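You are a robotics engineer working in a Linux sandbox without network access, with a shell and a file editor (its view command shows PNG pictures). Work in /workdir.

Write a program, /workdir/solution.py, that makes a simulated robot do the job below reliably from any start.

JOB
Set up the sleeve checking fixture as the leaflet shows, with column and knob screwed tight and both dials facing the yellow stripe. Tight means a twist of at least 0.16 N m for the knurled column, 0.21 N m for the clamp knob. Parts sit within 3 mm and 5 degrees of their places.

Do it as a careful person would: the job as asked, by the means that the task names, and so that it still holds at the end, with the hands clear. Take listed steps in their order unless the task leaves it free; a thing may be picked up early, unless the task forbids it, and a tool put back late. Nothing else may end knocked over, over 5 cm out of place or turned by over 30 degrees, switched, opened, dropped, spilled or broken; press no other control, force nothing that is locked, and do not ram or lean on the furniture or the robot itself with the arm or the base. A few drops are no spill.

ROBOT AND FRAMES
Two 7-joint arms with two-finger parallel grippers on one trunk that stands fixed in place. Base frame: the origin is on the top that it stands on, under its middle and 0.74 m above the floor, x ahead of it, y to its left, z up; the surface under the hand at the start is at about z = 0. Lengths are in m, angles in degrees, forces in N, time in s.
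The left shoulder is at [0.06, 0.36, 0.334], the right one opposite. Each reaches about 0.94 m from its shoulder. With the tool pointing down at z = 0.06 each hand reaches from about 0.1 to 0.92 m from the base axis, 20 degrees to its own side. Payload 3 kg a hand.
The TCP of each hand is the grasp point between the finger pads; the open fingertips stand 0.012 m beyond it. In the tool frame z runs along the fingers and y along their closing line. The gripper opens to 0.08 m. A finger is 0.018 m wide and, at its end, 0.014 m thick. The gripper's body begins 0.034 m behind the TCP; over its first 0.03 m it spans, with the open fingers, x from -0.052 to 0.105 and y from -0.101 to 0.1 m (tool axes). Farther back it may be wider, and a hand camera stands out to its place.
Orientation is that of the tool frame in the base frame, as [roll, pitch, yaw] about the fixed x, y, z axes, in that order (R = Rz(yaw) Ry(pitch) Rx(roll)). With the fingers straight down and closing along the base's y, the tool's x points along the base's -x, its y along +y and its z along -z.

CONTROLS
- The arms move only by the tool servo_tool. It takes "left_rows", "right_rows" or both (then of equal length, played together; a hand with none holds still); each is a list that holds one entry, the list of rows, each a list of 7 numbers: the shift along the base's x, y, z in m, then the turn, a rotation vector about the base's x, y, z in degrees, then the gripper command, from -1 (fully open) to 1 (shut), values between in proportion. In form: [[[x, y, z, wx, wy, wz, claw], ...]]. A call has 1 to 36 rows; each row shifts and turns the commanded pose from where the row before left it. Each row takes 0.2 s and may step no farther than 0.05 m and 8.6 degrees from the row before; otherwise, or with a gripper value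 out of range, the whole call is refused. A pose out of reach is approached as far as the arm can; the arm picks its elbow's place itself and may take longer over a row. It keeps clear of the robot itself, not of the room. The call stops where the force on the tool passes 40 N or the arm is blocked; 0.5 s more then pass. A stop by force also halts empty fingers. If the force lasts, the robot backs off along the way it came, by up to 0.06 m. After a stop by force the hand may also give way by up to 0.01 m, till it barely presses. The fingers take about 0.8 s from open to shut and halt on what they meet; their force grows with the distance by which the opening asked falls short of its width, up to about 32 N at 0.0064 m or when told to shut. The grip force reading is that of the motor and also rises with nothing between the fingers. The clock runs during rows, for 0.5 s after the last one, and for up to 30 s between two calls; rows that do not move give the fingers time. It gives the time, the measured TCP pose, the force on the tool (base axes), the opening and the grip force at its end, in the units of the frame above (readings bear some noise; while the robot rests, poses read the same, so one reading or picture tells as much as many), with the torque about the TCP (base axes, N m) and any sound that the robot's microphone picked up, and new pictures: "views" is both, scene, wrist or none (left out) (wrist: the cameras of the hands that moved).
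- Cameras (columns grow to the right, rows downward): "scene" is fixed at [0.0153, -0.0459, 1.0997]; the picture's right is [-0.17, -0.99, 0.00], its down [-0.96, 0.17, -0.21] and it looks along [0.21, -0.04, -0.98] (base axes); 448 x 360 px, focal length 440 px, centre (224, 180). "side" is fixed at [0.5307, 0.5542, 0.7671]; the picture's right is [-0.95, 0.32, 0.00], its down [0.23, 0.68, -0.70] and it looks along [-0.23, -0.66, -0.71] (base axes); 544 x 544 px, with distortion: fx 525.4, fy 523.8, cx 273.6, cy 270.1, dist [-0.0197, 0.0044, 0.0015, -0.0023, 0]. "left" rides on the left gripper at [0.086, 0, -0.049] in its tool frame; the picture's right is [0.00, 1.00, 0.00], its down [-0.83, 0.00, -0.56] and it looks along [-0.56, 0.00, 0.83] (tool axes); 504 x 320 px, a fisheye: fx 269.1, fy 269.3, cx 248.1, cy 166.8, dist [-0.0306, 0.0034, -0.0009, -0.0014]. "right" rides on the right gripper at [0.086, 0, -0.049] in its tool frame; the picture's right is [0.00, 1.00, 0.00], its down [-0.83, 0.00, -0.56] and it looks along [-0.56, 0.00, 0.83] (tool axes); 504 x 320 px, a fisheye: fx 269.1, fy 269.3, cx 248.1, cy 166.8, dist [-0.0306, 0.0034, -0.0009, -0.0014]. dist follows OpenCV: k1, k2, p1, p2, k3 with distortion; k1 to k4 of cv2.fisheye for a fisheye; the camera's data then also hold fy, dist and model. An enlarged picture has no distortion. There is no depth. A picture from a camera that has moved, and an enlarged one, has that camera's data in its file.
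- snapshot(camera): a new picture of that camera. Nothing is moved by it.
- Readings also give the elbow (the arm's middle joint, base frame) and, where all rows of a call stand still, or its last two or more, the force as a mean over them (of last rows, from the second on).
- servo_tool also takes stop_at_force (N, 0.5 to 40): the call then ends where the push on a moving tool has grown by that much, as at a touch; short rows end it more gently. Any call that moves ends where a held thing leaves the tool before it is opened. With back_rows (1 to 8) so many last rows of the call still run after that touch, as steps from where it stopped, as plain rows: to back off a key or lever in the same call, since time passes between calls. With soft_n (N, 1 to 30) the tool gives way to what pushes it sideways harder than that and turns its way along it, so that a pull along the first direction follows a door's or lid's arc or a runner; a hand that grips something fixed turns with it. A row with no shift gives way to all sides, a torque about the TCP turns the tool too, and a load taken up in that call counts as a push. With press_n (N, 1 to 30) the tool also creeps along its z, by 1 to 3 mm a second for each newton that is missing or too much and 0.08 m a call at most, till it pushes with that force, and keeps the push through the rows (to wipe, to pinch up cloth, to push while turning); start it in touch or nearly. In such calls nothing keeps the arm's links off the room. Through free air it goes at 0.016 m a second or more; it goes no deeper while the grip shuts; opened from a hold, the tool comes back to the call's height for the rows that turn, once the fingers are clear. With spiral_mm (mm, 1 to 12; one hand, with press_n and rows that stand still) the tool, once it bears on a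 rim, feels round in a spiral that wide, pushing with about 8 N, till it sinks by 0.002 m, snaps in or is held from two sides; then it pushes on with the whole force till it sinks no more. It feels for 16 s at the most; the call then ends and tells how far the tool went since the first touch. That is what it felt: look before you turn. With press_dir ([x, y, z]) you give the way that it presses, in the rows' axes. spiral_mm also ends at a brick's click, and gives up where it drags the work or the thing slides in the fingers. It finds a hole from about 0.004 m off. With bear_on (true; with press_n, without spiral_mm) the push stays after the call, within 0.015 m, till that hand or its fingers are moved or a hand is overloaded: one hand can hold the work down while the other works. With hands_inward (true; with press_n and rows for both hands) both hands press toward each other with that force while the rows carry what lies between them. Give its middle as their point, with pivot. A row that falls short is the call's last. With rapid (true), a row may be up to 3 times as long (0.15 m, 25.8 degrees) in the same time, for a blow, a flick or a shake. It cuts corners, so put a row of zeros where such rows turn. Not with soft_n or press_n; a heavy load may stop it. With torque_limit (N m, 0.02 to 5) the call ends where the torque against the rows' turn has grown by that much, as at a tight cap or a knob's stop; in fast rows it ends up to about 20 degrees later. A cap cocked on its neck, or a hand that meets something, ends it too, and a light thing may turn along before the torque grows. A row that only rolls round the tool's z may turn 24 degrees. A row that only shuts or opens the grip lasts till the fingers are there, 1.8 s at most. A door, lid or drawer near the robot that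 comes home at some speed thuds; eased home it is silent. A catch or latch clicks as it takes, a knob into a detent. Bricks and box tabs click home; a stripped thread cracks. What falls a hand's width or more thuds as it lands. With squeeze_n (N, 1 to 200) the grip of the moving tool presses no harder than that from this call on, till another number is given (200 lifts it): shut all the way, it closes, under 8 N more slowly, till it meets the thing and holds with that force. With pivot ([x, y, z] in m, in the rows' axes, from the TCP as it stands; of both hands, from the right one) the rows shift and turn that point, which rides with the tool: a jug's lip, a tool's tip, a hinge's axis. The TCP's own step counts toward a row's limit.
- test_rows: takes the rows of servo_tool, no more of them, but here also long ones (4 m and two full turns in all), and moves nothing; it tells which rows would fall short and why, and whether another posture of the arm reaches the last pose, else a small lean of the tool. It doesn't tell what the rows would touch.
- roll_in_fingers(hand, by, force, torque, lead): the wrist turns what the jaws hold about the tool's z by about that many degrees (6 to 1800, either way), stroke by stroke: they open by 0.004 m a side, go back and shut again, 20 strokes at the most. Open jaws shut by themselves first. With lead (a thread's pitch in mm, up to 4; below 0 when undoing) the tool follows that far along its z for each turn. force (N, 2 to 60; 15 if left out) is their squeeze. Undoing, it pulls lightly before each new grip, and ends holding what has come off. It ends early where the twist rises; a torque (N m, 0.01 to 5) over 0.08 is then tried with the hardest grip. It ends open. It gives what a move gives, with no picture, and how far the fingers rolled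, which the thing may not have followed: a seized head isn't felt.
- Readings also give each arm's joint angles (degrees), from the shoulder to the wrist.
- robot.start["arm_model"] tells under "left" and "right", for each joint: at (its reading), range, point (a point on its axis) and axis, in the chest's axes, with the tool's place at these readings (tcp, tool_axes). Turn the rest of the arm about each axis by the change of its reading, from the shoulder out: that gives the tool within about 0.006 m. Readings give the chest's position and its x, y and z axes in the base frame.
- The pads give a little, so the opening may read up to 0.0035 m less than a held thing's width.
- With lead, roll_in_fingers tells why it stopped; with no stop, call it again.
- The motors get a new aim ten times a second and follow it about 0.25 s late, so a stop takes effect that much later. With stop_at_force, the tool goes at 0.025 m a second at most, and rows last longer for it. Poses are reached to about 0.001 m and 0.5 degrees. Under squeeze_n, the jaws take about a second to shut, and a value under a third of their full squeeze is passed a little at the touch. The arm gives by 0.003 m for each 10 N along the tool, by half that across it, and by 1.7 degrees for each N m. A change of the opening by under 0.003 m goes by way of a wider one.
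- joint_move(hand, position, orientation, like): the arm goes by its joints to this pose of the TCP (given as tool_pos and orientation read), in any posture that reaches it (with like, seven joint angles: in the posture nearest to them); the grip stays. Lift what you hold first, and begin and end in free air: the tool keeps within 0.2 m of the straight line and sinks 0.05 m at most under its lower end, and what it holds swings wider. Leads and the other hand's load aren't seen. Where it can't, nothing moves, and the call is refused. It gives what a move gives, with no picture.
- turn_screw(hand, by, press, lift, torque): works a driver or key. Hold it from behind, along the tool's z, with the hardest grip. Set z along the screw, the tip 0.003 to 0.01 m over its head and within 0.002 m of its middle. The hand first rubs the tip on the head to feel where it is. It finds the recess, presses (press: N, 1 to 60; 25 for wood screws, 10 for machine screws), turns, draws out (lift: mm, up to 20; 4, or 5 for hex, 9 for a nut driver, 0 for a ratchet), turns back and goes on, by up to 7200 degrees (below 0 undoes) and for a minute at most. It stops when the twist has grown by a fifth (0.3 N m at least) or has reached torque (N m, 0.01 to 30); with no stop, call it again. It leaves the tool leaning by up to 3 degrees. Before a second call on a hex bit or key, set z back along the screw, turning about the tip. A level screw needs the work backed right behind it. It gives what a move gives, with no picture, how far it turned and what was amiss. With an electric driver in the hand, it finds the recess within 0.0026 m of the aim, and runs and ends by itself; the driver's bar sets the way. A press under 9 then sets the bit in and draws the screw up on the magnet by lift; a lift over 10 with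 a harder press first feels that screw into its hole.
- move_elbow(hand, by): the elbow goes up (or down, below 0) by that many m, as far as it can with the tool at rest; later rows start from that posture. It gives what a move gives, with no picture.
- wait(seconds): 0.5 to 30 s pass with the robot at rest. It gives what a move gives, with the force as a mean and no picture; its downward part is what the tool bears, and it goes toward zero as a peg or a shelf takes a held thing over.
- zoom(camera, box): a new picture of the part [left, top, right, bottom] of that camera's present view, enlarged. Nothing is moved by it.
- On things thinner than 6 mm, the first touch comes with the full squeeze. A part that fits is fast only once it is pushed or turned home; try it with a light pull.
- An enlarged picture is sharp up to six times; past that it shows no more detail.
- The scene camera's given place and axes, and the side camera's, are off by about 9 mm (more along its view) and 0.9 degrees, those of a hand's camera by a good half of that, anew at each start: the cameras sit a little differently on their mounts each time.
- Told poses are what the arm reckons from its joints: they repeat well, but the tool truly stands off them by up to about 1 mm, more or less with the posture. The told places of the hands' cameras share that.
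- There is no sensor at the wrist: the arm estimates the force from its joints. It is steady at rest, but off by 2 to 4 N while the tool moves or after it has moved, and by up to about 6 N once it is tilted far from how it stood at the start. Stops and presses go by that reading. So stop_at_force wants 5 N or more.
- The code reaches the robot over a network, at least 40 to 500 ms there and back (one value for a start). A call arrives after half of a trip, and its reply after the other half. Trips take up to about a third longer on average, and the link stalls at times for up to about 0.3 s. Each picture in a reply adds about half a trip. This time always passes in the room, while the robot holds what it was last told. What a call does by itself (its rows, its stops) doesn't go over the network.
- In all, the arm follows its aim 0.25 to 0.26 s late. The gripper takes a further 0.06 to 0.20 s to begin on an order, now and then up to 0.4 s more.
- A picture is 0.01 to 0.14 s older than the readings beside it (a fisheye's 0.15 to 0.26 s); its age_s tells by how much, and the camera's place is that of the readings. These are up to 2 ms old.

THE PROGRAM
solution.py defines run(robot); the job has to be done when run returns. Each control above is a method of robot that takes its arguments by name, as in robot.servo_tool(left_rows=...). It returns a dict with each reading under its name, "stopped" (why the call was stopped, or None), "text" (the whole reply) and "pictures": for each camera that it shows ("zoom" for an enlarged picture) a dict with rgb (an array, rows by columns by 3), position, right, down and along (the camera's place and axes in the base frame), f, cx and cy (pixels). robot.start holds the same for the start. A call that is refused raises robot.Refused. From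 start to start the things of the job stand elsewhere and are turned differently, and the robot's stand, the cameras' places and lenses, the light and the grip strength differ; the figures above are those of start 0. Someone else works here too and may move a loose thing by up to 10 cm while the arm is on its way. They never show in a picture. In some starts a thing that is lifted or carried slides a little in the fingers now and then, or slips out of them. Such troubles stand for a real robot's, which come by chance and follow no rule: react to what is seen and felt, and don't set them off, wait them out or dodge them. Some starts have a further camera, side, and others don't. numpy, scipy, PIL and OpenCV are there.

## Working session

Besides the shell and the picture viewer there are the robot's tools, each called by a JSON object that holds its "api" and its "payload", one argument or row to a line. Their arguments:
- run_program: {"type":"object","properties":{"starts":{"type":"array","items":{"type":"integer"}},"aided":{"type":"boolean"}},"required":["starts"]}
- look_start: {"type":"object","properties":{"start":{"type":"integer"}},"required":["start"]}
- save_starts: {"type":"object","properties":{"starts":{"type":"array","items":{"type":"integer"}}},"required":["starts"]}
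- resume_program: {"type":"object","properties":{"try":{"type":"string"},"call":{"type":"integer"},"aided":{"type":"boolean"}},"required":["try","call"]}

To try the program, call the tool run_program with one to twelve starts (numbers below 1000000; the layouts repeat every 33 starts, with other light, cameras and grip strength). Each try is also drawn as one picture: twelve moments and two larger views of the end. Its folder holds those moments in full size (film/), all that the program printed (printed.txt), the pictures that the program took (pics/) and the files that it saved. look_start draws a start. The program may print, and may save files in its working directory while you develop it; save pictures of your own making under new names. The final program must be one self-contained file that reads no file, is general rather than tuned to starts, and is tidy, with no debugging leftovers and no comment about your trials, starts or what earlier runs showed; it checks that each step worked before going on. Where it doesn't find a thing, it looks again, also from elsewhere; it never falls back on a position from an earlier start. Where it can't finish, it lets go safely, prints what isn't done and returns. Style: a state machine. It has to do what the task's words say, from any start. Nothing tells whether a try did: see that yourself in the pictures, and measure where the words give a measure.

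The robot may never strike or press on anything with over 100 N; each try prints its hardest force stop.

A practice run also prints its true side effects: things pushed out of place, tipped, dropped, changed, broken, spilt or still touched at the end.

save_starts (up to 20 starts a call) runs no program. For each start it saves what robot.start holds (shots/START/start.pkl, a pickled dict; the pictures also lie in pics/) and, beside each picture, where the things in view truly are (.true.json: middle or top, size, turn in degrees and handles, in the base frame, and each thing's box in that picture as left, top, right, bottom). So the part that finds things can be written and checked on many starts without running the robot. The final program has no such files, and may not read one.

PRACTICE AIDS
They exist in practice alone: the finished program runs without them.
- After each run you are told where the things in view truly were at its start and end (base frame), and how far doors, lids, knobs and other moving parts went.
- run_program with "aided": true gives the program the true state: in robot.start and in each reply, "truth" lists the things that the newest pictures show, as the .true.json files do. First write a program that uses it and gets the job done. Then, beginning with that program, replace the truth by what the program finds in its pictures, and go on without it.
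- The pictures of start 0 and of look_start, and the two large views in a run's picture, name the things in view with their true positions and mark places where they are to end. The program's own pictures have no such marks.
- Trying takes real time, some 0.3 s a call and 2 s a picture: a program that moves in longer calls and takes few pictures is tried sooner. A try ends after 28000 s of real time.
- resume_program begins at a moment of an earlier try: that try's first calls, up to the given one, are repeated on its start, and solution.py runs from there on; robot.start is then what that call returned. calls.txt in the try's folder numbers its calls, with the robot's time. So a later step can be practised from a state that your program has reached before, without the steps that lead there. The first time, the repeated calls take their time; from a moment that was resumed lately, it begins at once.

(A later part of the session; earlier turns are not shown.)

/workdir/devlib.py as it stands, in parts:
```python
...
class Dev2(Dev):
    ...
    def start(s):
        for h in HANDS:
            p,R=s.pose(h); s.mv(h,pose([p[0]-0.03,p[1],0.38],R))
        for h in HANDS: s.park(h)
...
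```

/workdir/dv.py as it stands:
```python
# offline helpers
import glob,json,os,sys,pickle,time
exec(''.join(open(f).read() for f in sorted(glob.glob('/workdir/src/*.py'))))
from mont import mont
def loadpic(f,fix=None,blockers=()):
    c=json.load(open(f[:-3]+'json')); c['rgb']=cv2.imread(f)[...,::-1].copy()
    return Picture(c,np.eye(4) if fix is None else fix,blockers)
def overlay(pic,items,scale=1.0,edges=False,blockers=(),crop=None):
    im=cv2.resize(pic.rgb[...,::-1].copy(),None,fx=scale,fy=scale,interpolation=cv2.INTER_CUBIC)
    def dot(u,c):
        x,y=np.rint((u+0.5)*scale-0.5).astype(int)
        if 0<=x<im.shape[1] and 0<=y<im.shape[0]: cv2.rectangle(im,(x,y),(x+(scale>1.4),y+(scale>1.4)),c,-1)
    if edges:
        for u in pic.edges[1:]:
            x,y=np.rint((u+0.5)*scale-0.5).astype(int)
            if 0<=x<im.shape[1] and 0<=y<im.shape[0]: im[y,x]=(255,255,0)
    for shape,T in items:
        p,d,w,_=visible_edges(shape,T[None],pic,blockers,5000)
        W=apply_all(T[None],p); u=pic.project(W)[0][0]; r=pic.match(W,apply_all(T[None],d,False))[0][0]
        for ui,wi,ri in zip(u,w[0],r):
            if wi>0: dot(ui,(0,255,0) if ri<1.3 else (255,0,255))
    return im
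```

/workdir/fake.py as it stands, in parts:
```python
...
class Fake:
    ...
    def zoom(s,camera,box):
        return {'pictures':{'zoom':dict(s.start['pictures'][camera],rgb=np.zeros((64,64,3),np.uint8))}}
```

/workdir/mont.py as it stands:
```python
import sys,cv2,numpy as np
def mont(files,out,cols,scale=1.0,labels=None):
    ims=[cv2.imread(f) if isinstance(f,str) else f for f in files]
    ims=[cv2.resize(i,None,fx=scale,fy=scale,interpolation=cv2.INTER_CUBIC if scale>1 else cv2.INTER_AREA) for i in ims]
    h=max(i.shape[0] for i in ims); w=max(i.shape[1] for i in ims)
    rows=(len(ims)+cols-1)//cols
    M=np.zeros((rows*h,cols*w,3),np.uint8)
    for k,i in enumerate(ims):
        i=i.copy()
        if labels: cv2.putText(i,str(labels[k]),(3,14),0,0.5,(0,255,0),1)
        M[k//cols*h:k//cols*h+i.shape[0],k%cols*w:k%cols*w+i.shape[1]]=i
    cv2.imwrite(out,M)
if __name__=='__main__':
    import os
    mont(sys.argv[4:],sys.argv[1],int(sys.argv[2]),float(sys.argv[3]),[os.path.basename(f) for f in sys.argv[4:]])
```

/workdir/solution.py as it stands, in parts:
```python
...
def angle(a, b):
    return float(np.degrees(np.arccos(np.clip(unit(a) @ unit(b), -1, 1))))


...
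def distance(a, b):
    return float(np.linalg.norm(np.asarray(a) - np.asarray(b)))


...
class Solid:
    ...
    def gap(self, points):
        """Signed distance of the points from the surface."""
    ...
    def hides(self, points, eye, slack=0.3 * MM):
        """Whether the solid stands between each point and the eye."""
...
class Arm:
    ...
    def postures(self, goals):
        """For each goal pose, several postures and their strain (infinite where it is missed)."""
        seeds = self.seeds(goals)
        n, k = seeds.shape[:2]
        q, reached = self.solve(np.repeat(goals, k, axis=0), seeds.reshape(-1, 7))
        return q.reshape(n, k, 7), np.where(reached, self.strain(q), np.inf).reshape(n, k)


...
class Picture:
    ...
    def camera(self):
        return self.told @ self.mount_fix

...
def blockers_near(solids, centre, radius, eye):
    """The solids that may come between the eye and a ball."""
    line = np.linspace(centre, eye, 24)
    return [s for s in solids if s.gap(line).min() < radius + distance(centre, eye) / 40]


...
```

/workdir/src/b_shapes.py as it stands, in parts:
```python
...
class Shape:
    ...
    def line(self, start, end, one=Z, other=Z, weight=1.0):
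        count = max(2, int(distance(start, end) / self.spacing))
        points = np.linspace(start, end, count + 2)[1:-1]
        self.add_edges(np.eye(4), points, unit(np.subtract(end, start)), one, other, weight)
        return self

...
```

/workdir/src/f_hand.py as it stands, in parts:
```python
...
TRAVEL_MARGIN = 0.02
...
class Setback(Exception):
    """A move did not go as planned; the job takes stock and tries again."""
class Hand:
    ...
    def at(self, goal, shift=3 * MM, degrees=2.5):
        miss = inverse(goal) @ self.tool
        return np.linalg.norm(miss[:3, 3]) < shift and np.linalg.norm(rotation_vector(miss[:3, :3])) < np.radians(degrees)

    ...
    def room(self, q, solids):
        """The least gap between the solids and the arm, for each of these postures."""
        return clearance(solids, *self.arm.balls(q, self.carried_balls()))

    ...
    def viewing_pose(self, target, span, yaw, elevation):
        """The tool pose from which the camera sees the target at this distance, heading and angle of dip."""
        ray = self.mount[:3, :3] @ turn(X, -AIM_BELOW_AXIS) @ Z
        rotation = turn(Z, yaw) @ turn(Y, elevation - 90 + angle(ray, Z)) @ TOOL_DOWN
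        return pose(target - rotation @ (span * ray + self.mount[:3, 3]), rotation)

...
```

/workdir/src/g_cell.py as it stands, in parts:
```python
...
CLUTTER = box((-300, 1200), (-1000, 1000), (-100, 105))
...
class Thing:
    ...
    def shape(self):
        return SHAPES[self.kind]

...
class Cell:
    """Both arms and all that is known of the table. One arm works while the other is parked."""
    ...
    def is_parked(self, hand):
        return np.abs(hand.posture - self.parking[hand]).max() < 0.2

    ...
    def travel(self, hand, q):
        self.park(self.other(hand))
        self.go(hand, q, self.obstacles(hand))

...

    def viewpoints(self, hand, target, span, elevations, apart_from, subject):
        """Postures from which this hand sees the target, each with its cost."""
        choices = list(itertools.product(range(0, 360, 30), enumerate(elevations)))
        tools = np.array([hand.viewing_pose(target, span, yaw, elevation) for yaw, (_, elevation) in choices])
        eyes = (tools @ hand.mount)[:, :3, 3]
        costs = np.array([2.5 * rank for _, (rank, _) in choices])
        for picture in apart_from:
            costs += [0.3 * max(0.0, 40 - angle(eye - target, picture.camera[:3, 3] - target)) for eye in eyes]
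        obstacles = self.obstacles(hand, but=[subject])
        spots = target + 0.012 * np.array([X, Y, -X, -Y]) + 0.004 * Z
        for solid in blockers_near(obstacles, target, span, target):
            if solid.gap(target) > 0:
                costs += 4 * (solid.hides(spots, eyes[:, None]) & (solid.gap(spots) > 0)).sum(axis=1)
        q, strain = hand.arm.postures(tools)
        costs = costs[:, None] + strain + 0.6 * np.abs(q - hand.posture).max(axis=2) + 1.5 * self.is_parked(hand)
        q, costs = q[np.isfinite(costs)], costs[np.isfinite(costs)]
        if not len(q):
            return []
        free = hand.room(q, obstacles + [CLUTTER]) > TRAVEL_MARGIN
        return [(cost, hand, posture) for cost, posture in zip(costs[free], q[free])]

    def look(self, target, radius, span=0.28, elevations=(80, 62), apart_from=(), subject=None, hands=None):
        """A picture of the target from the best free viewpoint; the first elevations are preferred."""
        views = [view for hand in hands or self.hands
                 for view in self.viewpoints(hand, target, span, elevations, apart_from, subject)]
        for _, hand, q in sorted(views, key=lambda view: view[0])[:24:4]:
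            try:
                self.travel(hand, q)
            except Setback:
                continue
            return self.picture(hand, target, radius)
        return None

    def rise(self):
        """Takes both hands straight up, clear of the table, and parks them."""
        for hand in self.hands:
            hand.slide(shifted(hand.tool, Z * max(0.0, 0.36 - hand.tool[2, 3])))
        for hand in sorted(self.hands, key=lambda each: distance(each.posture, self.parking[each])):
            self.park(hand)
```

View /workdir/tmp/m.png

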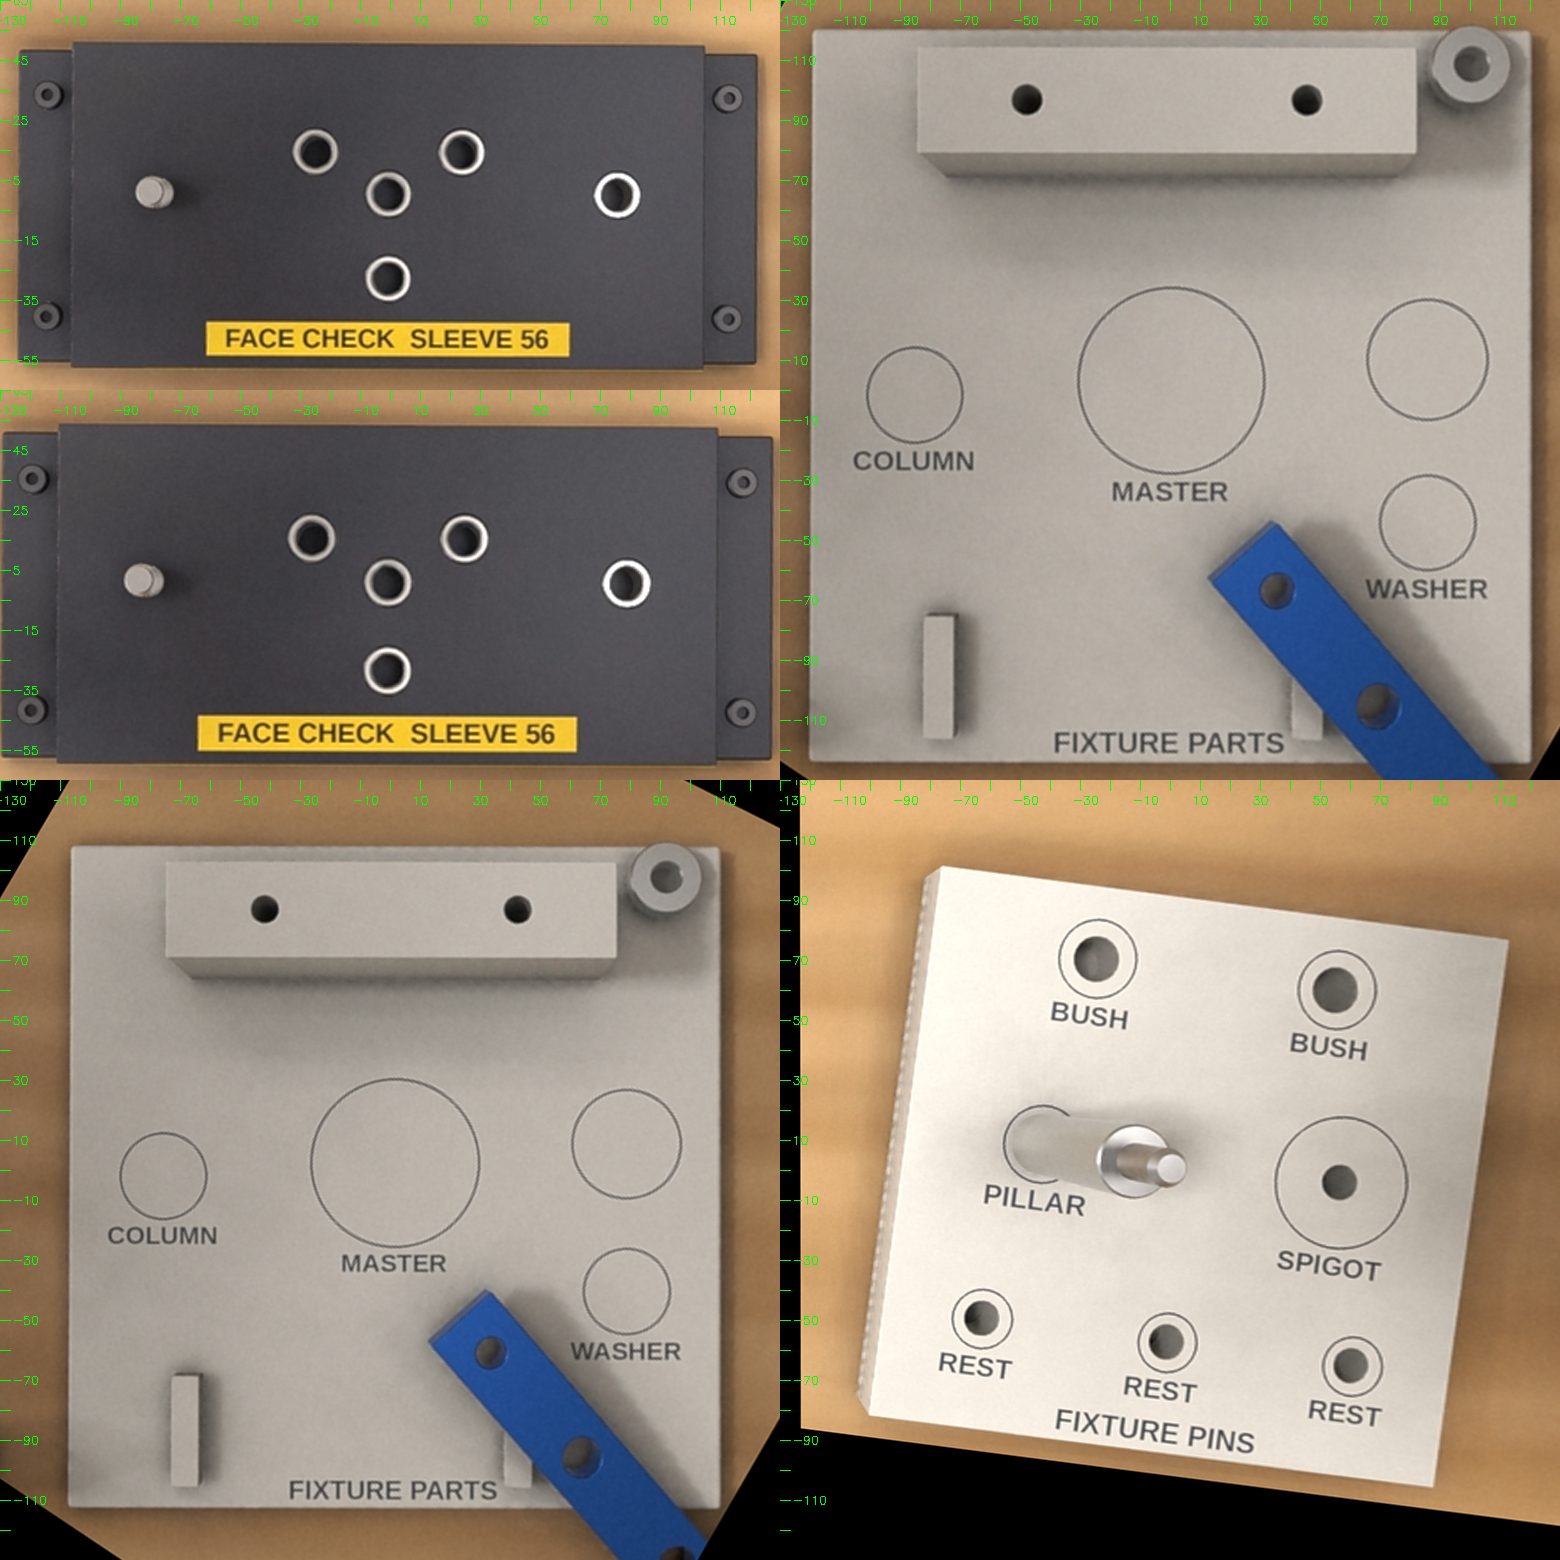

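```bash
cd /workdir
python3 - <<'E'
s=open('src/g_cell.py').read()
a=s.index('    def viewpoints'); b=s.index('    def rise')
s=s[:a]+'''    def viewpoints(self, hand, target, span, elevations, apart_from, subject):
        """Postures from which this hand sees the target, each with its cost."""
        choices = list(itertools.product(range(0, 360, 30), elevations))
        tools = np.array([hand.viewing_pose(target, span, yaw, elevation) for yaw, elevation in choices])
        eyes = (tools @ hand.mount)[:, :3, 3]
        costs = np.array([2.5 * elevations.index(elevation) for _, elevation in choices])
        for picture in apart_from:
            costs += [0.3 * max(0.0, 40 - angle(eye - target, picture.camera[:3, 3] - target)) for eye in eyes]
        obstacles = self.obstacles(hand, but=[subject])
        spots = target + 0.012 * np.array([X, Y, -X, -Y]) + 0.004 * Z
        for solid in blockers_near(obstacles, target, span, target):
            costs += 3 * (solid.hides(spots, eyes[:, None]) & (solid.gap(spots) > 0)).sum(axis=1)
        q, strain = hand.arm.postures(tools)
        costs = costs[:, None] + strain + 0.6 * np.abs(q - hand.posture).max(axis=2) + 1.5 * self.is_parked(hand)
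        q, costs = q.reshape(-1, 7), costs.ravel()
        costs[hand.room(q, obstacles + [CLUTTER]) < TRAVEL_MARGIN] = np.inf
        best = costs.reshape(strain.shape).argmin(axis=1) + strain.shape[1] * np.arange(len(tools))
        return [(costs[k], hand, q[k]) for k in best if np.isfinite(costs[k])]

    def look(self, target, radius, span=0.28, elevations=(80, 62), apart_from=(), subject=None, hands=None):
        """A picture of the target from the best free viewpoint; the first elevations are preferred."""
        hands = hands or [hand for hand in self.hands if distance(target, hand.arm.points[0]) < 1.0]
        views = []
        for extra in (0, 1, 2):
            views += [(cost + 2 * extra, hand, q) for each in hands for cost, hand, q in
                      self.viewpoints(each, target, span + 0.08 * extra, elevations, apart_from, subject)]
            views.sort(key=lambda view: view[0])
            if views and views[0][0] < 6 + 2 * extra:
                break
        for _, hand, q in views[:6]:
            try:
                self.travel(hand, q)
            except Setback:
                continue
            return self.picture(hand, target, radius)
        return None

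'''+s[b:]
open('src/g_cell.py','w').write(s)
E
cat > devhooks.py <<'E'
import pickle,time
_si=Setback.__init__
def _init(s,*a): print('   SETBACK',*a); _si(s,*a)
Setback.__init__=_init
PICLOG=[]
_cp=Cell.picture
def _picture(s,hand,target,radius):
    p=_cp(s,hand,target,radius); PICLOG.append(dict(hand=hand.name,target=target,readings={k:v for k,v in hand.readings.items() if k.startswith(('left_','right_'))},fix=hand.mount_fix.copy()))
    p.index=len(PICLOG)-1
    pickle.dump(PICLOG,open('piclog.pkl','wb')); return p
Cell.picture=_picture
E
cat > exp.py <<'E'
def run(robot):
    t0=time.time(); c=Cell(robot); c.rise()
    for k,y in enumerate(np.linspace(0.6,-0.6,7)):
        for x in (0.13,0.33,0.53)[::1-2*(k%2)]:
            t=time.time(); p=c.look(np.array([x,y,0.01]),0.145,0.42,(86,70,55))
            print(x,round(y,2),p and (PICLOG[-1]['hand'],p.told[:3,3].round(2)),round(time.time()-t,1))
    print('real',time.time()-t0,time.process_time())
E
cat src/*.py devhooks.py exp.py > solution.py
```

```text
(no output)
```

{"api": "run_program", "payload": {
  "starts": [5,17,18,26]
}}

```text
start 5: the program ran to its end; ended at 74 s after 51 calls; force stops 0; side effects: none; picture: runs/013_start5/film.png
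truly, at the start (base frame, m): rest button middle [0.179, 0.507, 0.012], turned 66.0 degrees; rest button middle [0.191, 0.401, 0.012], turned -70.0 degrees; rest button middle [0.497, 0.576, 0.012], turned 139.0 degrees; centring spigot middle [0.467, 0.392, 0.017], turned 118.0 degrees; guide pillar middle [0.345, 0.5, 0.05], turned -90.0 degrees; master sleeve middle [0.22, 0.065, 0.015], turned -143.0 degrees; gauge bridge middle [0.269, -0.311, 0.011], turned 111.0 degrees; thick washer middle [0.426, -0.288, 0.01], turned -173.0 degrees; stem bush middle [0.385, 0.287, 0.016], turned 131.0 degrees; dial gauge middle [0.233, -0.132, 0.017], turned -167.0 degrees; stem bush middle [0.392, 0.635, 0.01], turned 52.0 degrees; dial gauge middle [0.152, -0.186, 0.009], turned -84.0 degrees; knurled column middle [0.22, 0.196, 0.045], turned 9.0 degrees; clamp knob middle [0.462, 0.099, 0.01], turned 4.0 degrees; fixture leaflet middle [0.613, 0.198, 0.133], turned -90.0 degrees; pin block middle [0.34, 0.45, 0.01], turned -90.0 degrees
truly, at the end (base frame, m): rest button middle [0.179, 0.507, 0.012], turned 66.0 degrees; rest button middle [0.191, 0.401, 0.012], turned -70.0 degrees; rest button middle [0.497, 0.576, 0.012], turned 139.0 degrees; centring spigot middle [0.467, 0.392, 0.017], turned 118.0 degrees; guide pillar middle [0.345, 0.5, 0.05], turned -90.0 degrees; master sleeve middle [0.22, 0.065, 0.015], turned -143.0 degrees; gauge bridge middle [0.269, -0.311, 0.011], turned 111.0 degrees; thick washer middle [0.426, -0.288, 0.01], turned -173.0 degrees; stem bush middle [0.385, 0.287, 0.016], turned 131.0 degrees; dial gauge middle [0.233, -0.132, 0.017], turned -167.0 degrees; stem bush middle [0.392, 0.635, 0.01], turned 52.0 degrees; dial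 gauge middle [0.152, -0.186, 0.009], turned -84.0 degrees; knurled column middle [0.22, 0.196, 0.045], turned 9.0 degrees; clamp knob middle [0.462, 0.099, 0.01], turned 4.0 degrees; pin block middle [0.34, 0.45, 0.01], turned -90.0 degrees
0.13 0.6 ('left', array([0.1 , 0.58, 0.43])) 1.9
0.33 0.6 ('left', array([0.3 , 0.59, 0.43])) 2.5
0.53 0.6 ('left', array([0.55, 0.57, 0.43])) 2.0
0.53 0.4 ('left', array([0.55, 0.37, 0.43])) 1.9
0.33 0.4 ('left', array([0.32, 0.37, 0.43])) 1.9
   SETBACK the left arm finds no way: it found no way there; nothing moved
0.13 0.4 ('left', array([0.23, 0.57, 0.56])) 3.8
0.13 0.2 ('left', array([0.13, 0.23, 0.43])) 3.0
0.33 0.2 ('left', array([0.33, 0.23, 0.43])) 2.0
0.53 0.2 ('left', array([0.55, 0.22, 0.43])) 2.5
0.53 0.0 ('left', array([0.56, 0.01, 0.43])) 1.6
0.33 0.0 ('left', array([0.36, 0.01, 0.43])) 2.0
0.13 0.0 ('left', array([0.12, 0.03, 0.43])) 2.2
0.13 -0.2 ('right', array([ 0.12, -0.22,  0.43])) 3.5
0.33 -0.2 ('right', array([ 0.32, -0.22,  0.43])) 1.8
0.53 -0.2 ('right', array([ 0.54, -0.22,  0.43])) 1.9
0.53 -0.4 ('right', array([ 0.54, -0.42,  0.43])) 1.9
0.33 -0.4 ('right', array([ 0.32, -0.42,  0.43])) 2.5
   SETBACK the right arm finds no way: it found no way there; nothing moved
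0.13 -0.4 ('right', array([ 0.23, -0.57,  0.55])) 3.4
0.13 -0.6 ('right', array([ 0.1 , -0.59,  0.43])) 1.9
0.33 -0.6 ('right', array([ 0.3 , -0.59,  0.43])) 1.6
0.53 -0.6 ('right', array([ 0.54, -0.57,  0.43])) 1.9
real 49.7300329208374 8.859706613

start 17: the program ran to its end; ended at 80 s after 53 calls; force stops 0; side effects: none; picture: runs/013_start17/film.png
truly, at the start (base frame, m): rest button middle [0.136, -0.028, 0.012], turned 111.0 degrees; rest button middle [0.461, 0.057, 0.007], turned 94.0 degrees; rest button middle [0.557, 0.182, 0.012], turned -110.0 degrees; centring spigot middle [0.48, 0.182, 0.017], turned 175.0 degrees; guide pillar middle [0.345, 0.2, 0.05], turned -90.0 degrees; master sleeve middle [0.084, -0.474, 0.015], turned 129.0 degrees; gauge bridge middle [0.228, -0.324, 0.014], turned -168.0 degrees; thick washer middle [0.193, -0.201, 0.004], turned 21.0 degrees; stem bush middle [0.222, -0.058, 0.01], turned 11.0 degrees; dial gauge middle [0.353, -0.265, 0.014], turned 94.0 degrees; stem bush middle [0.148, 0.116, 0.01], turned 77.0 degrees; dial gauge middle [0.526, -0.396, 0.009], turned 33.0 degrees; knurled column middle [0.412, -0.596, 0.013], turned -1.0 degrees; clamp knob middle [0.424, -0.319, 0.018], turned 162.0 degrees; fixture leaflet middle [0.604, -0.1, 0.133], turned -90.0 degrees; pin block middle [0.34, 0.15, 0.01], turned -90.0 degrees
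truly, at the end (base frame, m): rest button middle [0.136, -0.028, 0.012], turned 111.0 degrees; rest button middle [0.461, 0.057, 0.007], turned 94.0 degrees; rest button middle [0.557, 0.182, 0.012], turned -110.0 degrees; centring spigot middle [0.48, 0.182, 0.017], turned 175.0 degrees; guide pillar middle [0.345, 0.2, 0.05], turned -90.0 degrees; master sleeve middle [0.084, -0.474, 0.015], turned 129.0 degrees; gauge bridge middle [0.228, -0.324, 0.014], turned -168.0 degrees; thick washer middle [0.193, -0.201, 0.004], turned 21.0 degrees; stem bush middle [0.222, -0.058, 0.01], turned 11.0 degrees; dial gauge middle [0.353, -0.265, 0.014], turned 94.0 degrees; stem bush middle [0.148, 0.116, 0.01], turned 77.0 degrees; dial gauge middle [0.526, -0.396, 0.009], turned 33.0 degrees; knurled column middle [0.412, -0.596, 0.013], turned -1.0 degrees; clamp knob middle [0.424, -0.319, 0.018], turned 162.0 degrees; gauge parts board middle [0.345, -0.425, 0.024], turned -90.0 degrees
0.13 0.6 ('left', array([0.1 , 0.59, 0.43])) 2.5
0.33 0.6 ('left', array([0.3 , 0.58, 0.43])) 1.6
0.53 0.6 ('left', array([0.54, 0.57, 0.43])) 1.7
0.53 0.4 ('left', array([0.54, 0.37, 0.43])) 1.8
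0.33 0.4 ('left', array([0.31, 0.37, 0.43])) 2.1
   SETBACK the left arm finds no way: it found no way there; nothing moved
0.13 0.4 ('left', array([0.23, 0.57, 0.55])) 4.7
0.13 0.2 ('left', array([0.13, 0.23, 0.43])) 3.6
0.33 0.2 ('left', array([0.33, 0.23, 0.43])) 2.3
0.53 0.2 ('left', array([0.54, 0.22, 0.43])) 1.9
0.53 0.0 ('left', array([0.56, 0.01, 0.43])) 2.0
0.33 0.0 ('left', array([0.35, 0.01, 0.43])) 2.3
0.13 0.0 ('left', array([0.11, 0.02, 0.43])) 2.0
0.13 -0.2 ('right', array([ 0.12, -0.23,  0.43])) 4.0
0.33 -0.2 ('right', array([ 0.32, -0.23,  0.43])) 2.1
0.53 -0.2 ('right', array([ 0.55, -0.23,  0.43])) 2.2
0.53 -0.4 ('right', array([ 0.55, -0.43,  0.43])) 2.5
0.33 -0.4 ('right', array([ 0.32, -0.43,  0.43])) 2.0
   SETBACK the right arm finds no way: it found no way there; nothing moved
0.13 -0.4 ('right', array([ 0.23, -0.57,  0.56])) 4.2
0.13 -0.6 ('right', array([ 0.1 , -0.59,  0.43])) 2.3
0.33 -0.6 ('right', array([ 0.3 , -0.59,  0.43])) 2.0
0.53 -0.6 ('right', array([ 0.55, -0.57,  0.43])) 2.1
real 56.25558423995972 9.154785451

start 18: the program ran to its end; ended at 76 s after 52 calls; force stops 0; side effects: none; picture: runs/013_start18/film.png
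truly, at the start (base frame, m): rest button middle [0.215, 0.033, 0.012], turned 92.0 degrees; rest button middle [0.544, 0.352, 0.012], turned -113.0 degrees; rest button middle [0.454, 0.116, 0.012], turned 45.0 degrees; centring spigot middle [0.234, 0.196, 0.017], turned 177.0 degrees; guide pillar middle [0.358, 0.409, 0.05], turned -93.0 degrees; master sleeve middle [0.081, -0.093, 0.015], turned 54.0 degrees; gauge bridge middle [0.214, -0.311, 0.011], turned -90.0 degrees; thick washer middle [0.424, -0.388, 0.004], turned -53.0 degrees; stem bush middle [0.151, 0.283, 0.01], turned -92.0 degrees; dial gauge middle [0.368, -0.035, 0.031], turned -135.0 degrees; stem bush middle [0.426, 0.041, 0.01], turned 102.0 degrees; dial gauge middle [0.44, -0.071, 0.009], turned 62.0 degrees; knurled column middle [0.333, -0.188, 0.053], turned -23.0 degrees; clamp knob middle [0.517, -0.242, 0.01], turned 134.0 degrees; fixture leaflet middle [0.603, 0.09, 0.133], turned -90.0 degrees; gauge parts board middle [0.345, -0.225, 0.024], turned -90.0 degrees
truly, at the end (base frame, m): rest button middle [0.215, 0.033, 0.012], turned 92.0 degrees; rest button middle [0.544, 0.352, 0.012], turned -113.0 degrees; rest button middle [0.454, 0.116, 0.012], turned 45.0 degrees; centring spigot middle [0.234, 0.196, 0.017], turned 177.0 degrees; guide pillar middle [0.358, 0.409, 0.05], turned -93.0 degrees; master sleeve middle [0.081, -0.093, 0.015], turned 54.0 degrees; gauge bridge middle [0.214, -0.311, 0.011], turned -90.0 degrees; thick washer middle [0.424, -0.388, 0.004], turned -53.0 degrees; stem bush middle [0.151, 0.283, 0.01], turned -92.0 degrees; dial gauge middle [0.368, -0.035, 0.031], turned -135.0 degrees; stem bush middle [0.426, 0.041, 0.01], turned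 102.0 degrees; dial gauge middle [0.44, -0.071, 0.009], turned 62.0 degrees; knurled column middle [0.333, -0.188, 0.053], turned -23.0 degrees; clamp knob middle [0.517, -0.242, 0.01], turned 134.0 degrees
0.13 0.6 ('left', array([0.1 , 0.58, 0.43])) 1.5
0.33 0.6 ('left', array([0.31, 0.58, 0.43])) 1.7
0.53 0.6 ('left', array([0.55, 0.58, 0.43])) 2.1
0.53 0.4 ('left', array([0.55, 0.38, 0.43])) 1.8
0.33 0.4 ('left', array([0.32, 0.37, 0.43])) 1.5
   SETBACK the left arm finds no way: it found no way there; nothing moved
0.13 0.4 ('left', array([0.23, 0.57, 0.56])) 4.0
0.13 0.2 ('left', array([0.13, 0.23, 0.43])) 2.8
0.33 0.2 ('left', array([0.33, 0.23, 0.43])) 1.9
0.53 0.2 ('left', array([0.53, 0.23, 0.43])) 2.1
0.53 0.0 ('left', array([0.54, 0.03, 0.43])) 2.9
0.33 0.0 ('left', array([0.34, 0.03, 0.43])) 1.9
0.13 0.0 ('left', array([0.11, 0.03, 0.43])) 2.1
0.13 -0.2 ('right', array([ 0.11, -0.23,  0.43])) 4.1
0.33 -0.2 ('right', array([ 0.32, -0.23,  0.43])) 1.9
0.53 -0.2 ('right', array([ 0.55, -0.23,  0.43])) 1.7
0.53 -0.4 ('right', array([ 0.54, -0.43,  0.43])) 2.2
0.33 -0.4 ('right', array([ 0.32, -0.43,  0.43])) 2.2
   SETBACK the right arm finds no way: it found no way there; nothing moved
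0.13 -0.4 ('right', array([ 0.23, -0.57,  0.55])) 3.9
0.13 -0.6 ('right', array([ 0.1 , -0.59,  0.43])) 1.9
0.33 -0.6 ('right', array([ 0.3 , -0.59,  0.43])) 1.6
0.53 -0.6 ('right', array([ 0.54, -0.58,  0.43])) 1.9
real 49.863699436187744 9.030800133

start 26: the program ran to its end; ended at 76 s after 51 calls; force stops 0; side effects: none; picture: runs/013_start26/film.png
truly, at the start (base frame, m): rest button middle [0.379, 0.016, 0.012], turned -156.0 degrees; rest button middle [0.349, -0.137, 0.012], turned -140.0 degrees; rest button middle [0.381, -0.119, 0.012], turned -79.0 degrees; centring spigot middle [0.105, 0.035, 0.017], turned -133.0 degrees; guide pillar middle [0.293, 0.199, 0.05], turned -93.0 degrees; master sleeve middle [0.412, -0.57, 0.02], turned -79.0 degrees; gauge bridge middle [0.206, -0.073, 0.006], turned -97.0 degrees; thick washer middle [0.407, -0.178, 0.004], turned -21.0 degrees; stem bush middle [0.55, 0.143, 0.01], turned -168.0 degrees; dial gauge middle [0.187, -0.233, 0.009], turned 148.0 degrees; stem bush middle [0.41, 0.222, 0.01], turned 104.0 degrees; dial gauge middle [0.251, -0.519, 0.017], turned -76.0 degrees; knurled column middle [0.285, -0.294, 0.045], turned -54.0 degrees; clamp knob middle [0.345, -0.311, 0.015], turned 112.0 degrees; fixture leaflet middle [0.564, -0.13, 0.133], turned -90.0 degrees; gauge parts board middle [0.293, -0.454, 0.024], turned -77.0 degrees
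truly, at the end (base frame, m): rest button middle [0.379, 0.016, 0.012], turned -156.0 degrees; rest button middle [0.349, -0.137, 0.012], turned -140.0 degrees; rest button middle [0.381, -0.119, 0.012], turned -79.0 degrees; centring spigot middle [0.105, 0.035, 0.017], turned -133.0 degrees; guide pillar middle [0.293, 0.199, 0.05], turned -93.0 degrees; master sleeve middle [0.412, -0.57, 0.02], turned -79.0 degrees; gauge bridge middle [0.206, -0.073, 0.006], turned -97.0 degrees; thick washer middle [0.407, -0.178, 0.004], turned -21.0 degrees; stem bush middle [0.55, 0.143, 0.01], turned -168.0 degrees; dial gauge middle [0.187, -0.233, 0.009], turned 148.0 degrees; stem bush middle [0.41, 0.222, 0.01], turned 104.0 degrees; dial gauge middle [0.251, -0.519, 0.017], turned -76.0 degrees; knurled column middle [0.285, -0.294, 0.045], turned -54.0 degrees; clamp knob middle [0.345, -0.311, 0.015], turned 112.0 degrees; gauge parts board middle [0.293, -0.454, 0.024], turned -77.0 degrees
0.13 0.6 ('left', array([0.1 , 0.58, 0.43])) 1.8
0.33 0.6 ('left', array([0.3 , 0.58, 0.43])) 2.0
0.53 0.6 ('left', array([0.54, 0.57, 0.43])) 2.4
0.53 0.4 ('left', array([0.54, 0.37, 0.43])) 1.8
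0.33 0.4 ('left', array([0.31, 0.37, 0.43])) 1.8
   SETBACK the left arm finds no way: it found no way there; nothing moved
0.13 0.4 ('left', array([0.23, 0.57, 0.56])) 3.8
0.13 0.2 ('left', array([0.13, 0.23, 0.43])) 3.3
0.33 0.2 ('left', array([0.33, 0.23, 0.43])) 2.4
0.53 0.2 ('left', array([0.55, 0.22, 0.43])) 2.4
0.53 0.0 ('left', array([0.56, 0.01, 0.43])) 2.0
0.33 0.0 ('left', array([0.36, 0.01, 0.43])) 2.2
0.13 0.0 ('left', array([0.12, 0.02, 0.43])) 2.4
0.13 -0.2 ('right', array([ 0.12, -0.23,  0.43])) 3.7
0.33 -0.2 ('right', array([ 0.32, -0.23,  0.43])) 2.0
0.53 -0.2 ('right', array([ 0.55, -0.22,  0.43])) 2.5
0.53 -0.4 ('right', array([ 0.55, -0.42,  0.43])) 2.4
0.33 -0.4 ('right', array([ 0.32, -0.43,  0.43])) 2.5
   SETBACK the right arm finds no way: it found no way there; nothing moved
0.13 -0.4 ('right', array([ 0.23, -0.57,  0.55])) 3.7
0.13 -0.6 ('right', array([ 0.1 , -0.59,  0.43])) 2.0
0.33 -0.6 ('right', array([ 0.3 , -0.58,  0.43])) 1.9
0.53 -0.6 ('right', array([ 0.54, -0.57,  0.43])) 1.5
real 52.394686698913574 8.963464636
```

```bash
cd /workdir; ls runs; cat runs/*_start17/printed.txt; grep -h "SETBACK\|real" runs/01[3-6]*/printed.txt
```

```text
003_start0
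004_start0
005_start0
006_start0
007_start0
008_start5
009_start12
010_start12
011_start12
012_start0
013_start17
013_start18
013_start26
013_start5
0.13 0.6 ('left', array([0.1 , 0.59, 0.43])) 2.5
0.33 0.6 ('left', array([0.3 , 0.58, 0.43])) 1.6
0.53 0.6 ('left', array([0.54, 0.57, 0.43])) 1.7
0.53 0.4 ('left', array([0.54, 0.37, 0.43])) 1.8
0.33 0.4 ('left', array([0.31, 0.37, 0.43])) 2.1
   SETBACK the left arm finds no way: it found no way there; nothing moved
0.13 0.4 ('left', array([0.23, 0.57, 0.55])) 4.7
0.13 0.2 ('left', array([0.13, 0.23, 0.43])) 3.6
0.33 0.2 ('left', array([0.33, 0.23, 0.43])) 2.3
0.53 0.2 ('left', array([0.54, 0.22, 0.43])) 1.9
0.53 0.0 ('left', array([0.56, 0.01, 0.43])) 2.0
0.33 0.0 ('left', array([0.35, 0.01, 0.43])) 2.3
0.13 0.0 ('left', array([0.11, 0.02, 0.43])) 2.0
0.13 -0.2 ('right', array([ 0.12, -0.23,  0.43])) 4.0
0.33 -0.2 ('right', array([ 0.32, -0.23,  0.43])) 2.1
0.53 -0.2 ('right', array([ 0.55, -0.23,  0.43])) 2.2
0.53 -0.4 ('right', array([ 0.55, -0.43,  0.43])) 2.5
0.33 -0.4 ('right', array([ 0.32, -0.43,  0.43])) 2.0
   SETBACK the right arm finds no way: it found no way there; nothing moved
0.13 -0.4 ('right', array([ 0.23, -0.57,  0.56])) 4.2
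0.13 -0.6 ('right', array([ 0.1 , -0.59,  0.43])) 2.3
0.33 -0.6 ('right', array([ 0.3 , -0.59,  0.43])) 2.0
0.53 -0.6 ('right', array([ 0.55, -0.57,  0.43])) 2.1
real 56.25558423995972 9.154785451
   SETBACK the left arm finds no way: it found no way there; nothing moved
   SETBACK the right arm finds no way: it found no way there; nothing moved
real 56.25558423995972 9.154785451
   SETBACK the left arm finds no way: it found no way there; nothing moved
   SETBACK the right arm finds no way: it found no way there; nothing moved
real 49.863699436187744 9.030800133
   SETBACK the left arm finds no way: it found no way there; nothing moved
   SETBACK the right arm finds no way: it found no way there; nothing moved
real 52.394686698913574 8.963464636
   SETBACK the left arm finds no way: it found no way there; nothing moved
   SETBACK the right arm finds no way: it found no way there; nothing moved
real 49.7300329208374 8.859706613
```

```bash
cd /workdir
cat > t2.py <<'E'
from dv import *
rows=[]
for k in range(33):
    s=pickle.load(open(f'shots/{k}/start.pkl','rb'))
    for h in ('left','right'):
        im=s['pictures'][h]['rgb']; rows.append(cv2.resize(im[...,::-1],None,fx=0.42,fy=0.42,interpolation=cv2.INTER_AREA))
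mont(rows,'tmp/m.png',8,1.0,[f'{k}' for k in range(33) for h in 'lr'])
E
python3 t2.py
```

```text
(no output)
```

View /workdir/tmp/m.png

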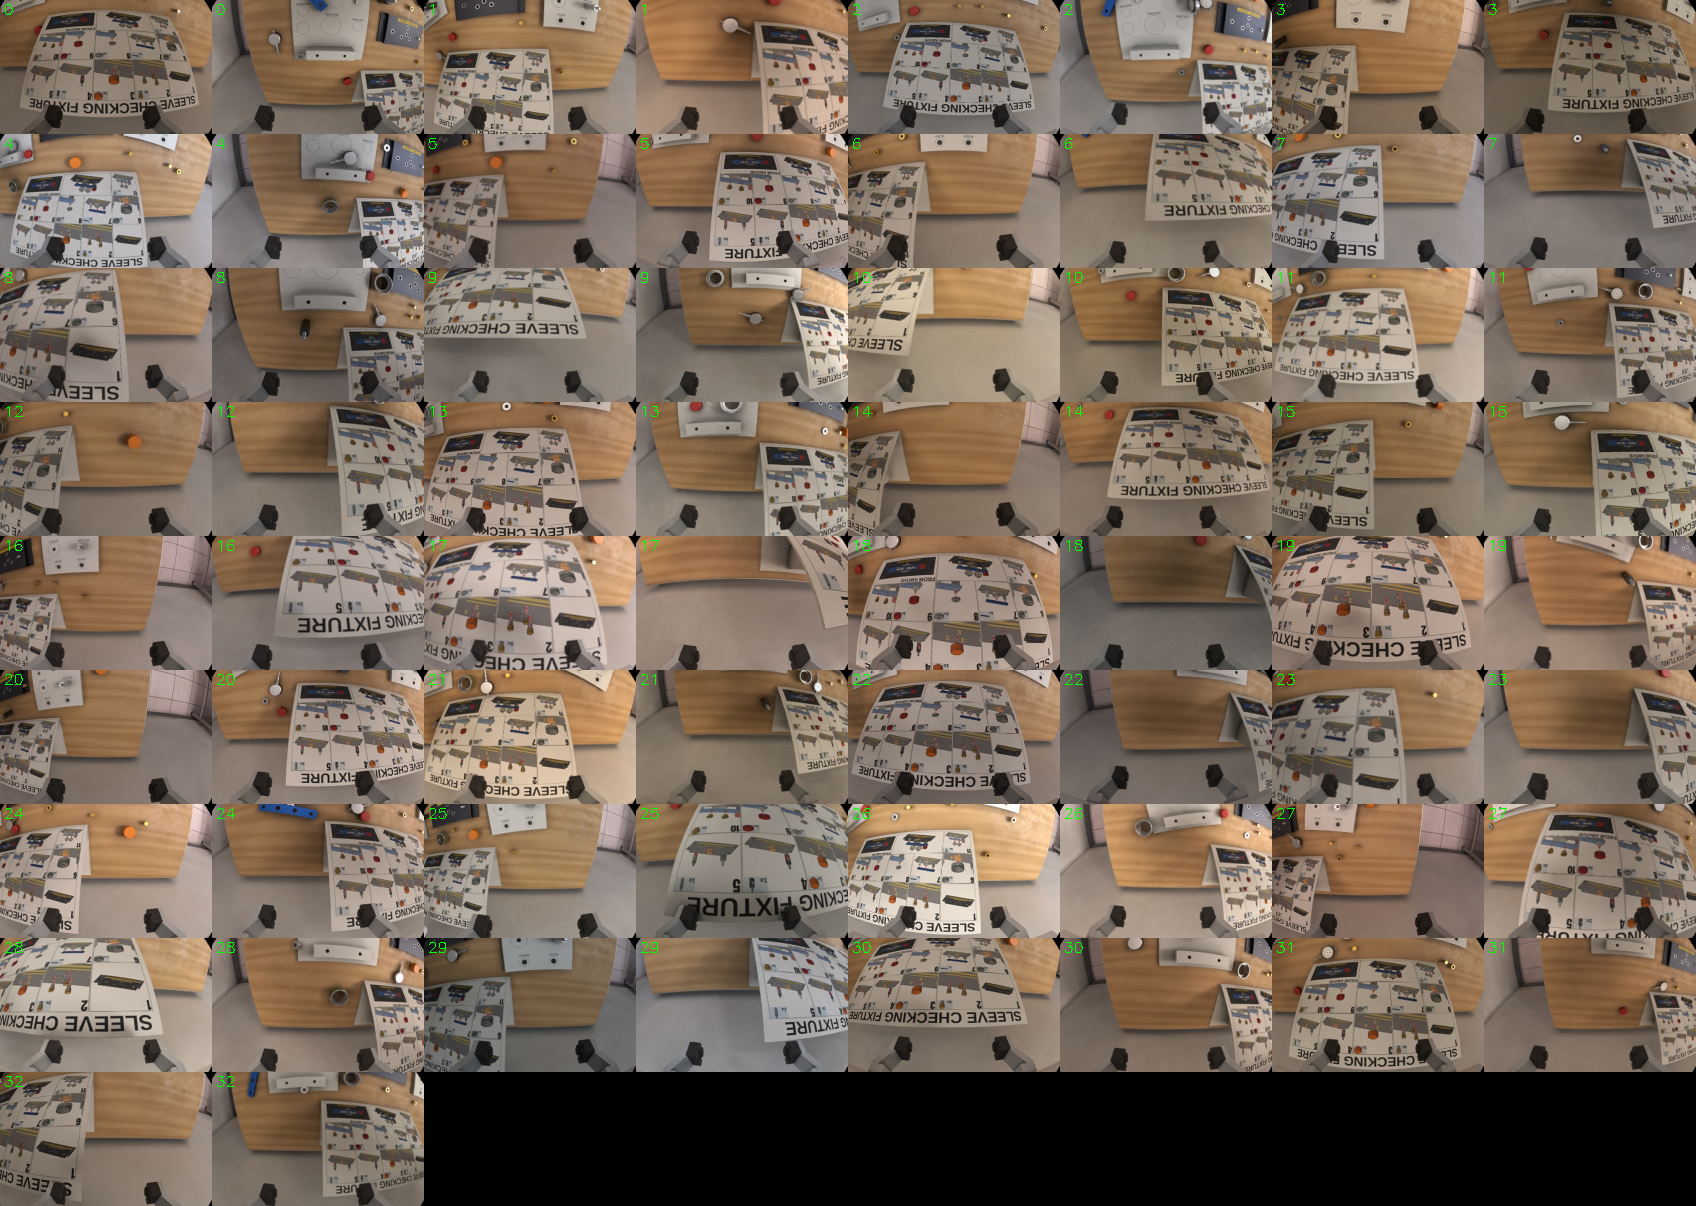

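```bash
cd /workdir && cat > t2.py <<'E'
from dv import *
out=[]
for k in (5,17,18,26):
    d=f'runs/013_start{k}'; log=pickle.load(open(d+'/piclog.pkl','rb')); fs=sorted(glob.glob(d+'/pics/*zoom.png'))
    for h in ('left','right'):
        ims=[cv2.GaussianBlur(cv2.imread(f)[...,::-1].astype(np.float32),(0,0),1.2) for f,l in zip(fs,log) if l['hand']==h]
        a=np.vstack([i.reshape(-1,3) for i in ims]); L=np.log(a+8); u=L[:,0]-L[:,1]; v=L[:,1]-L[:,2]
        g=(u>0.1)&(u<0.55)&(v>0.28)&(v<0.7); w=np.median(u[g]),np.median(v[g])
        print(k,h,np.round(w,2),g.mean().round(2),np.percentile(a[g].mean(1),[5,50,95]).round())
        x=np.clip(((u-w[0])+1.3)*170,0,439).astype(int); y=np.clip((1.1-(v-w[1]))*170,0,399).astype(int)
        H=np.zeros((400,440)); np.add.at(H,(y,x),1); C=np.zeros((400,440,3)); np.add.at(C,(y,x),a); C/=H[...,None]+1e-6
        C=C/(C.max(2,keepdims=True)+1e-6)*255*np.clip(np.log1p(H)/6,0,1)[...,None]
        im=C[...,::-1].astype(np.uint8).copy()
        for t in np.arange(-1,1.1,0.5):
            cv2.line(im,(int((t+1.3)*170),0),(int((t+1.3)*170),400),(50,50,50)); cv2.line(im,(0,int((1.1-t)*170)),(440,int((1.1-t)*170)),(50,50,50))
        out.append(im)
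mont(out,'tmp/m.png',4)
E
python3 t2.py
```

```text
5 left [0.29 0.34] 0.65 [ 63.  99. 119.]
5 right [0.29 0.34] 0.35 [ 67.  92. 112.]
17 left [0.27 0.32] 0.47 [ 90. 128. 153.]
17 right [0.31 0.36] 0.59 [ 70. 105. 131.]
18 left [0.3  0.35] 0.64 [ 70. 108. 129.]
18 right [0.24 0.32] 0.43 [53. 80. 99.]
26 left [0.23 0.34] 0.44 [ 91. 150. 184.]
26 right [0.29 0.36] 0.55 [ 77. 114. 142.]
```

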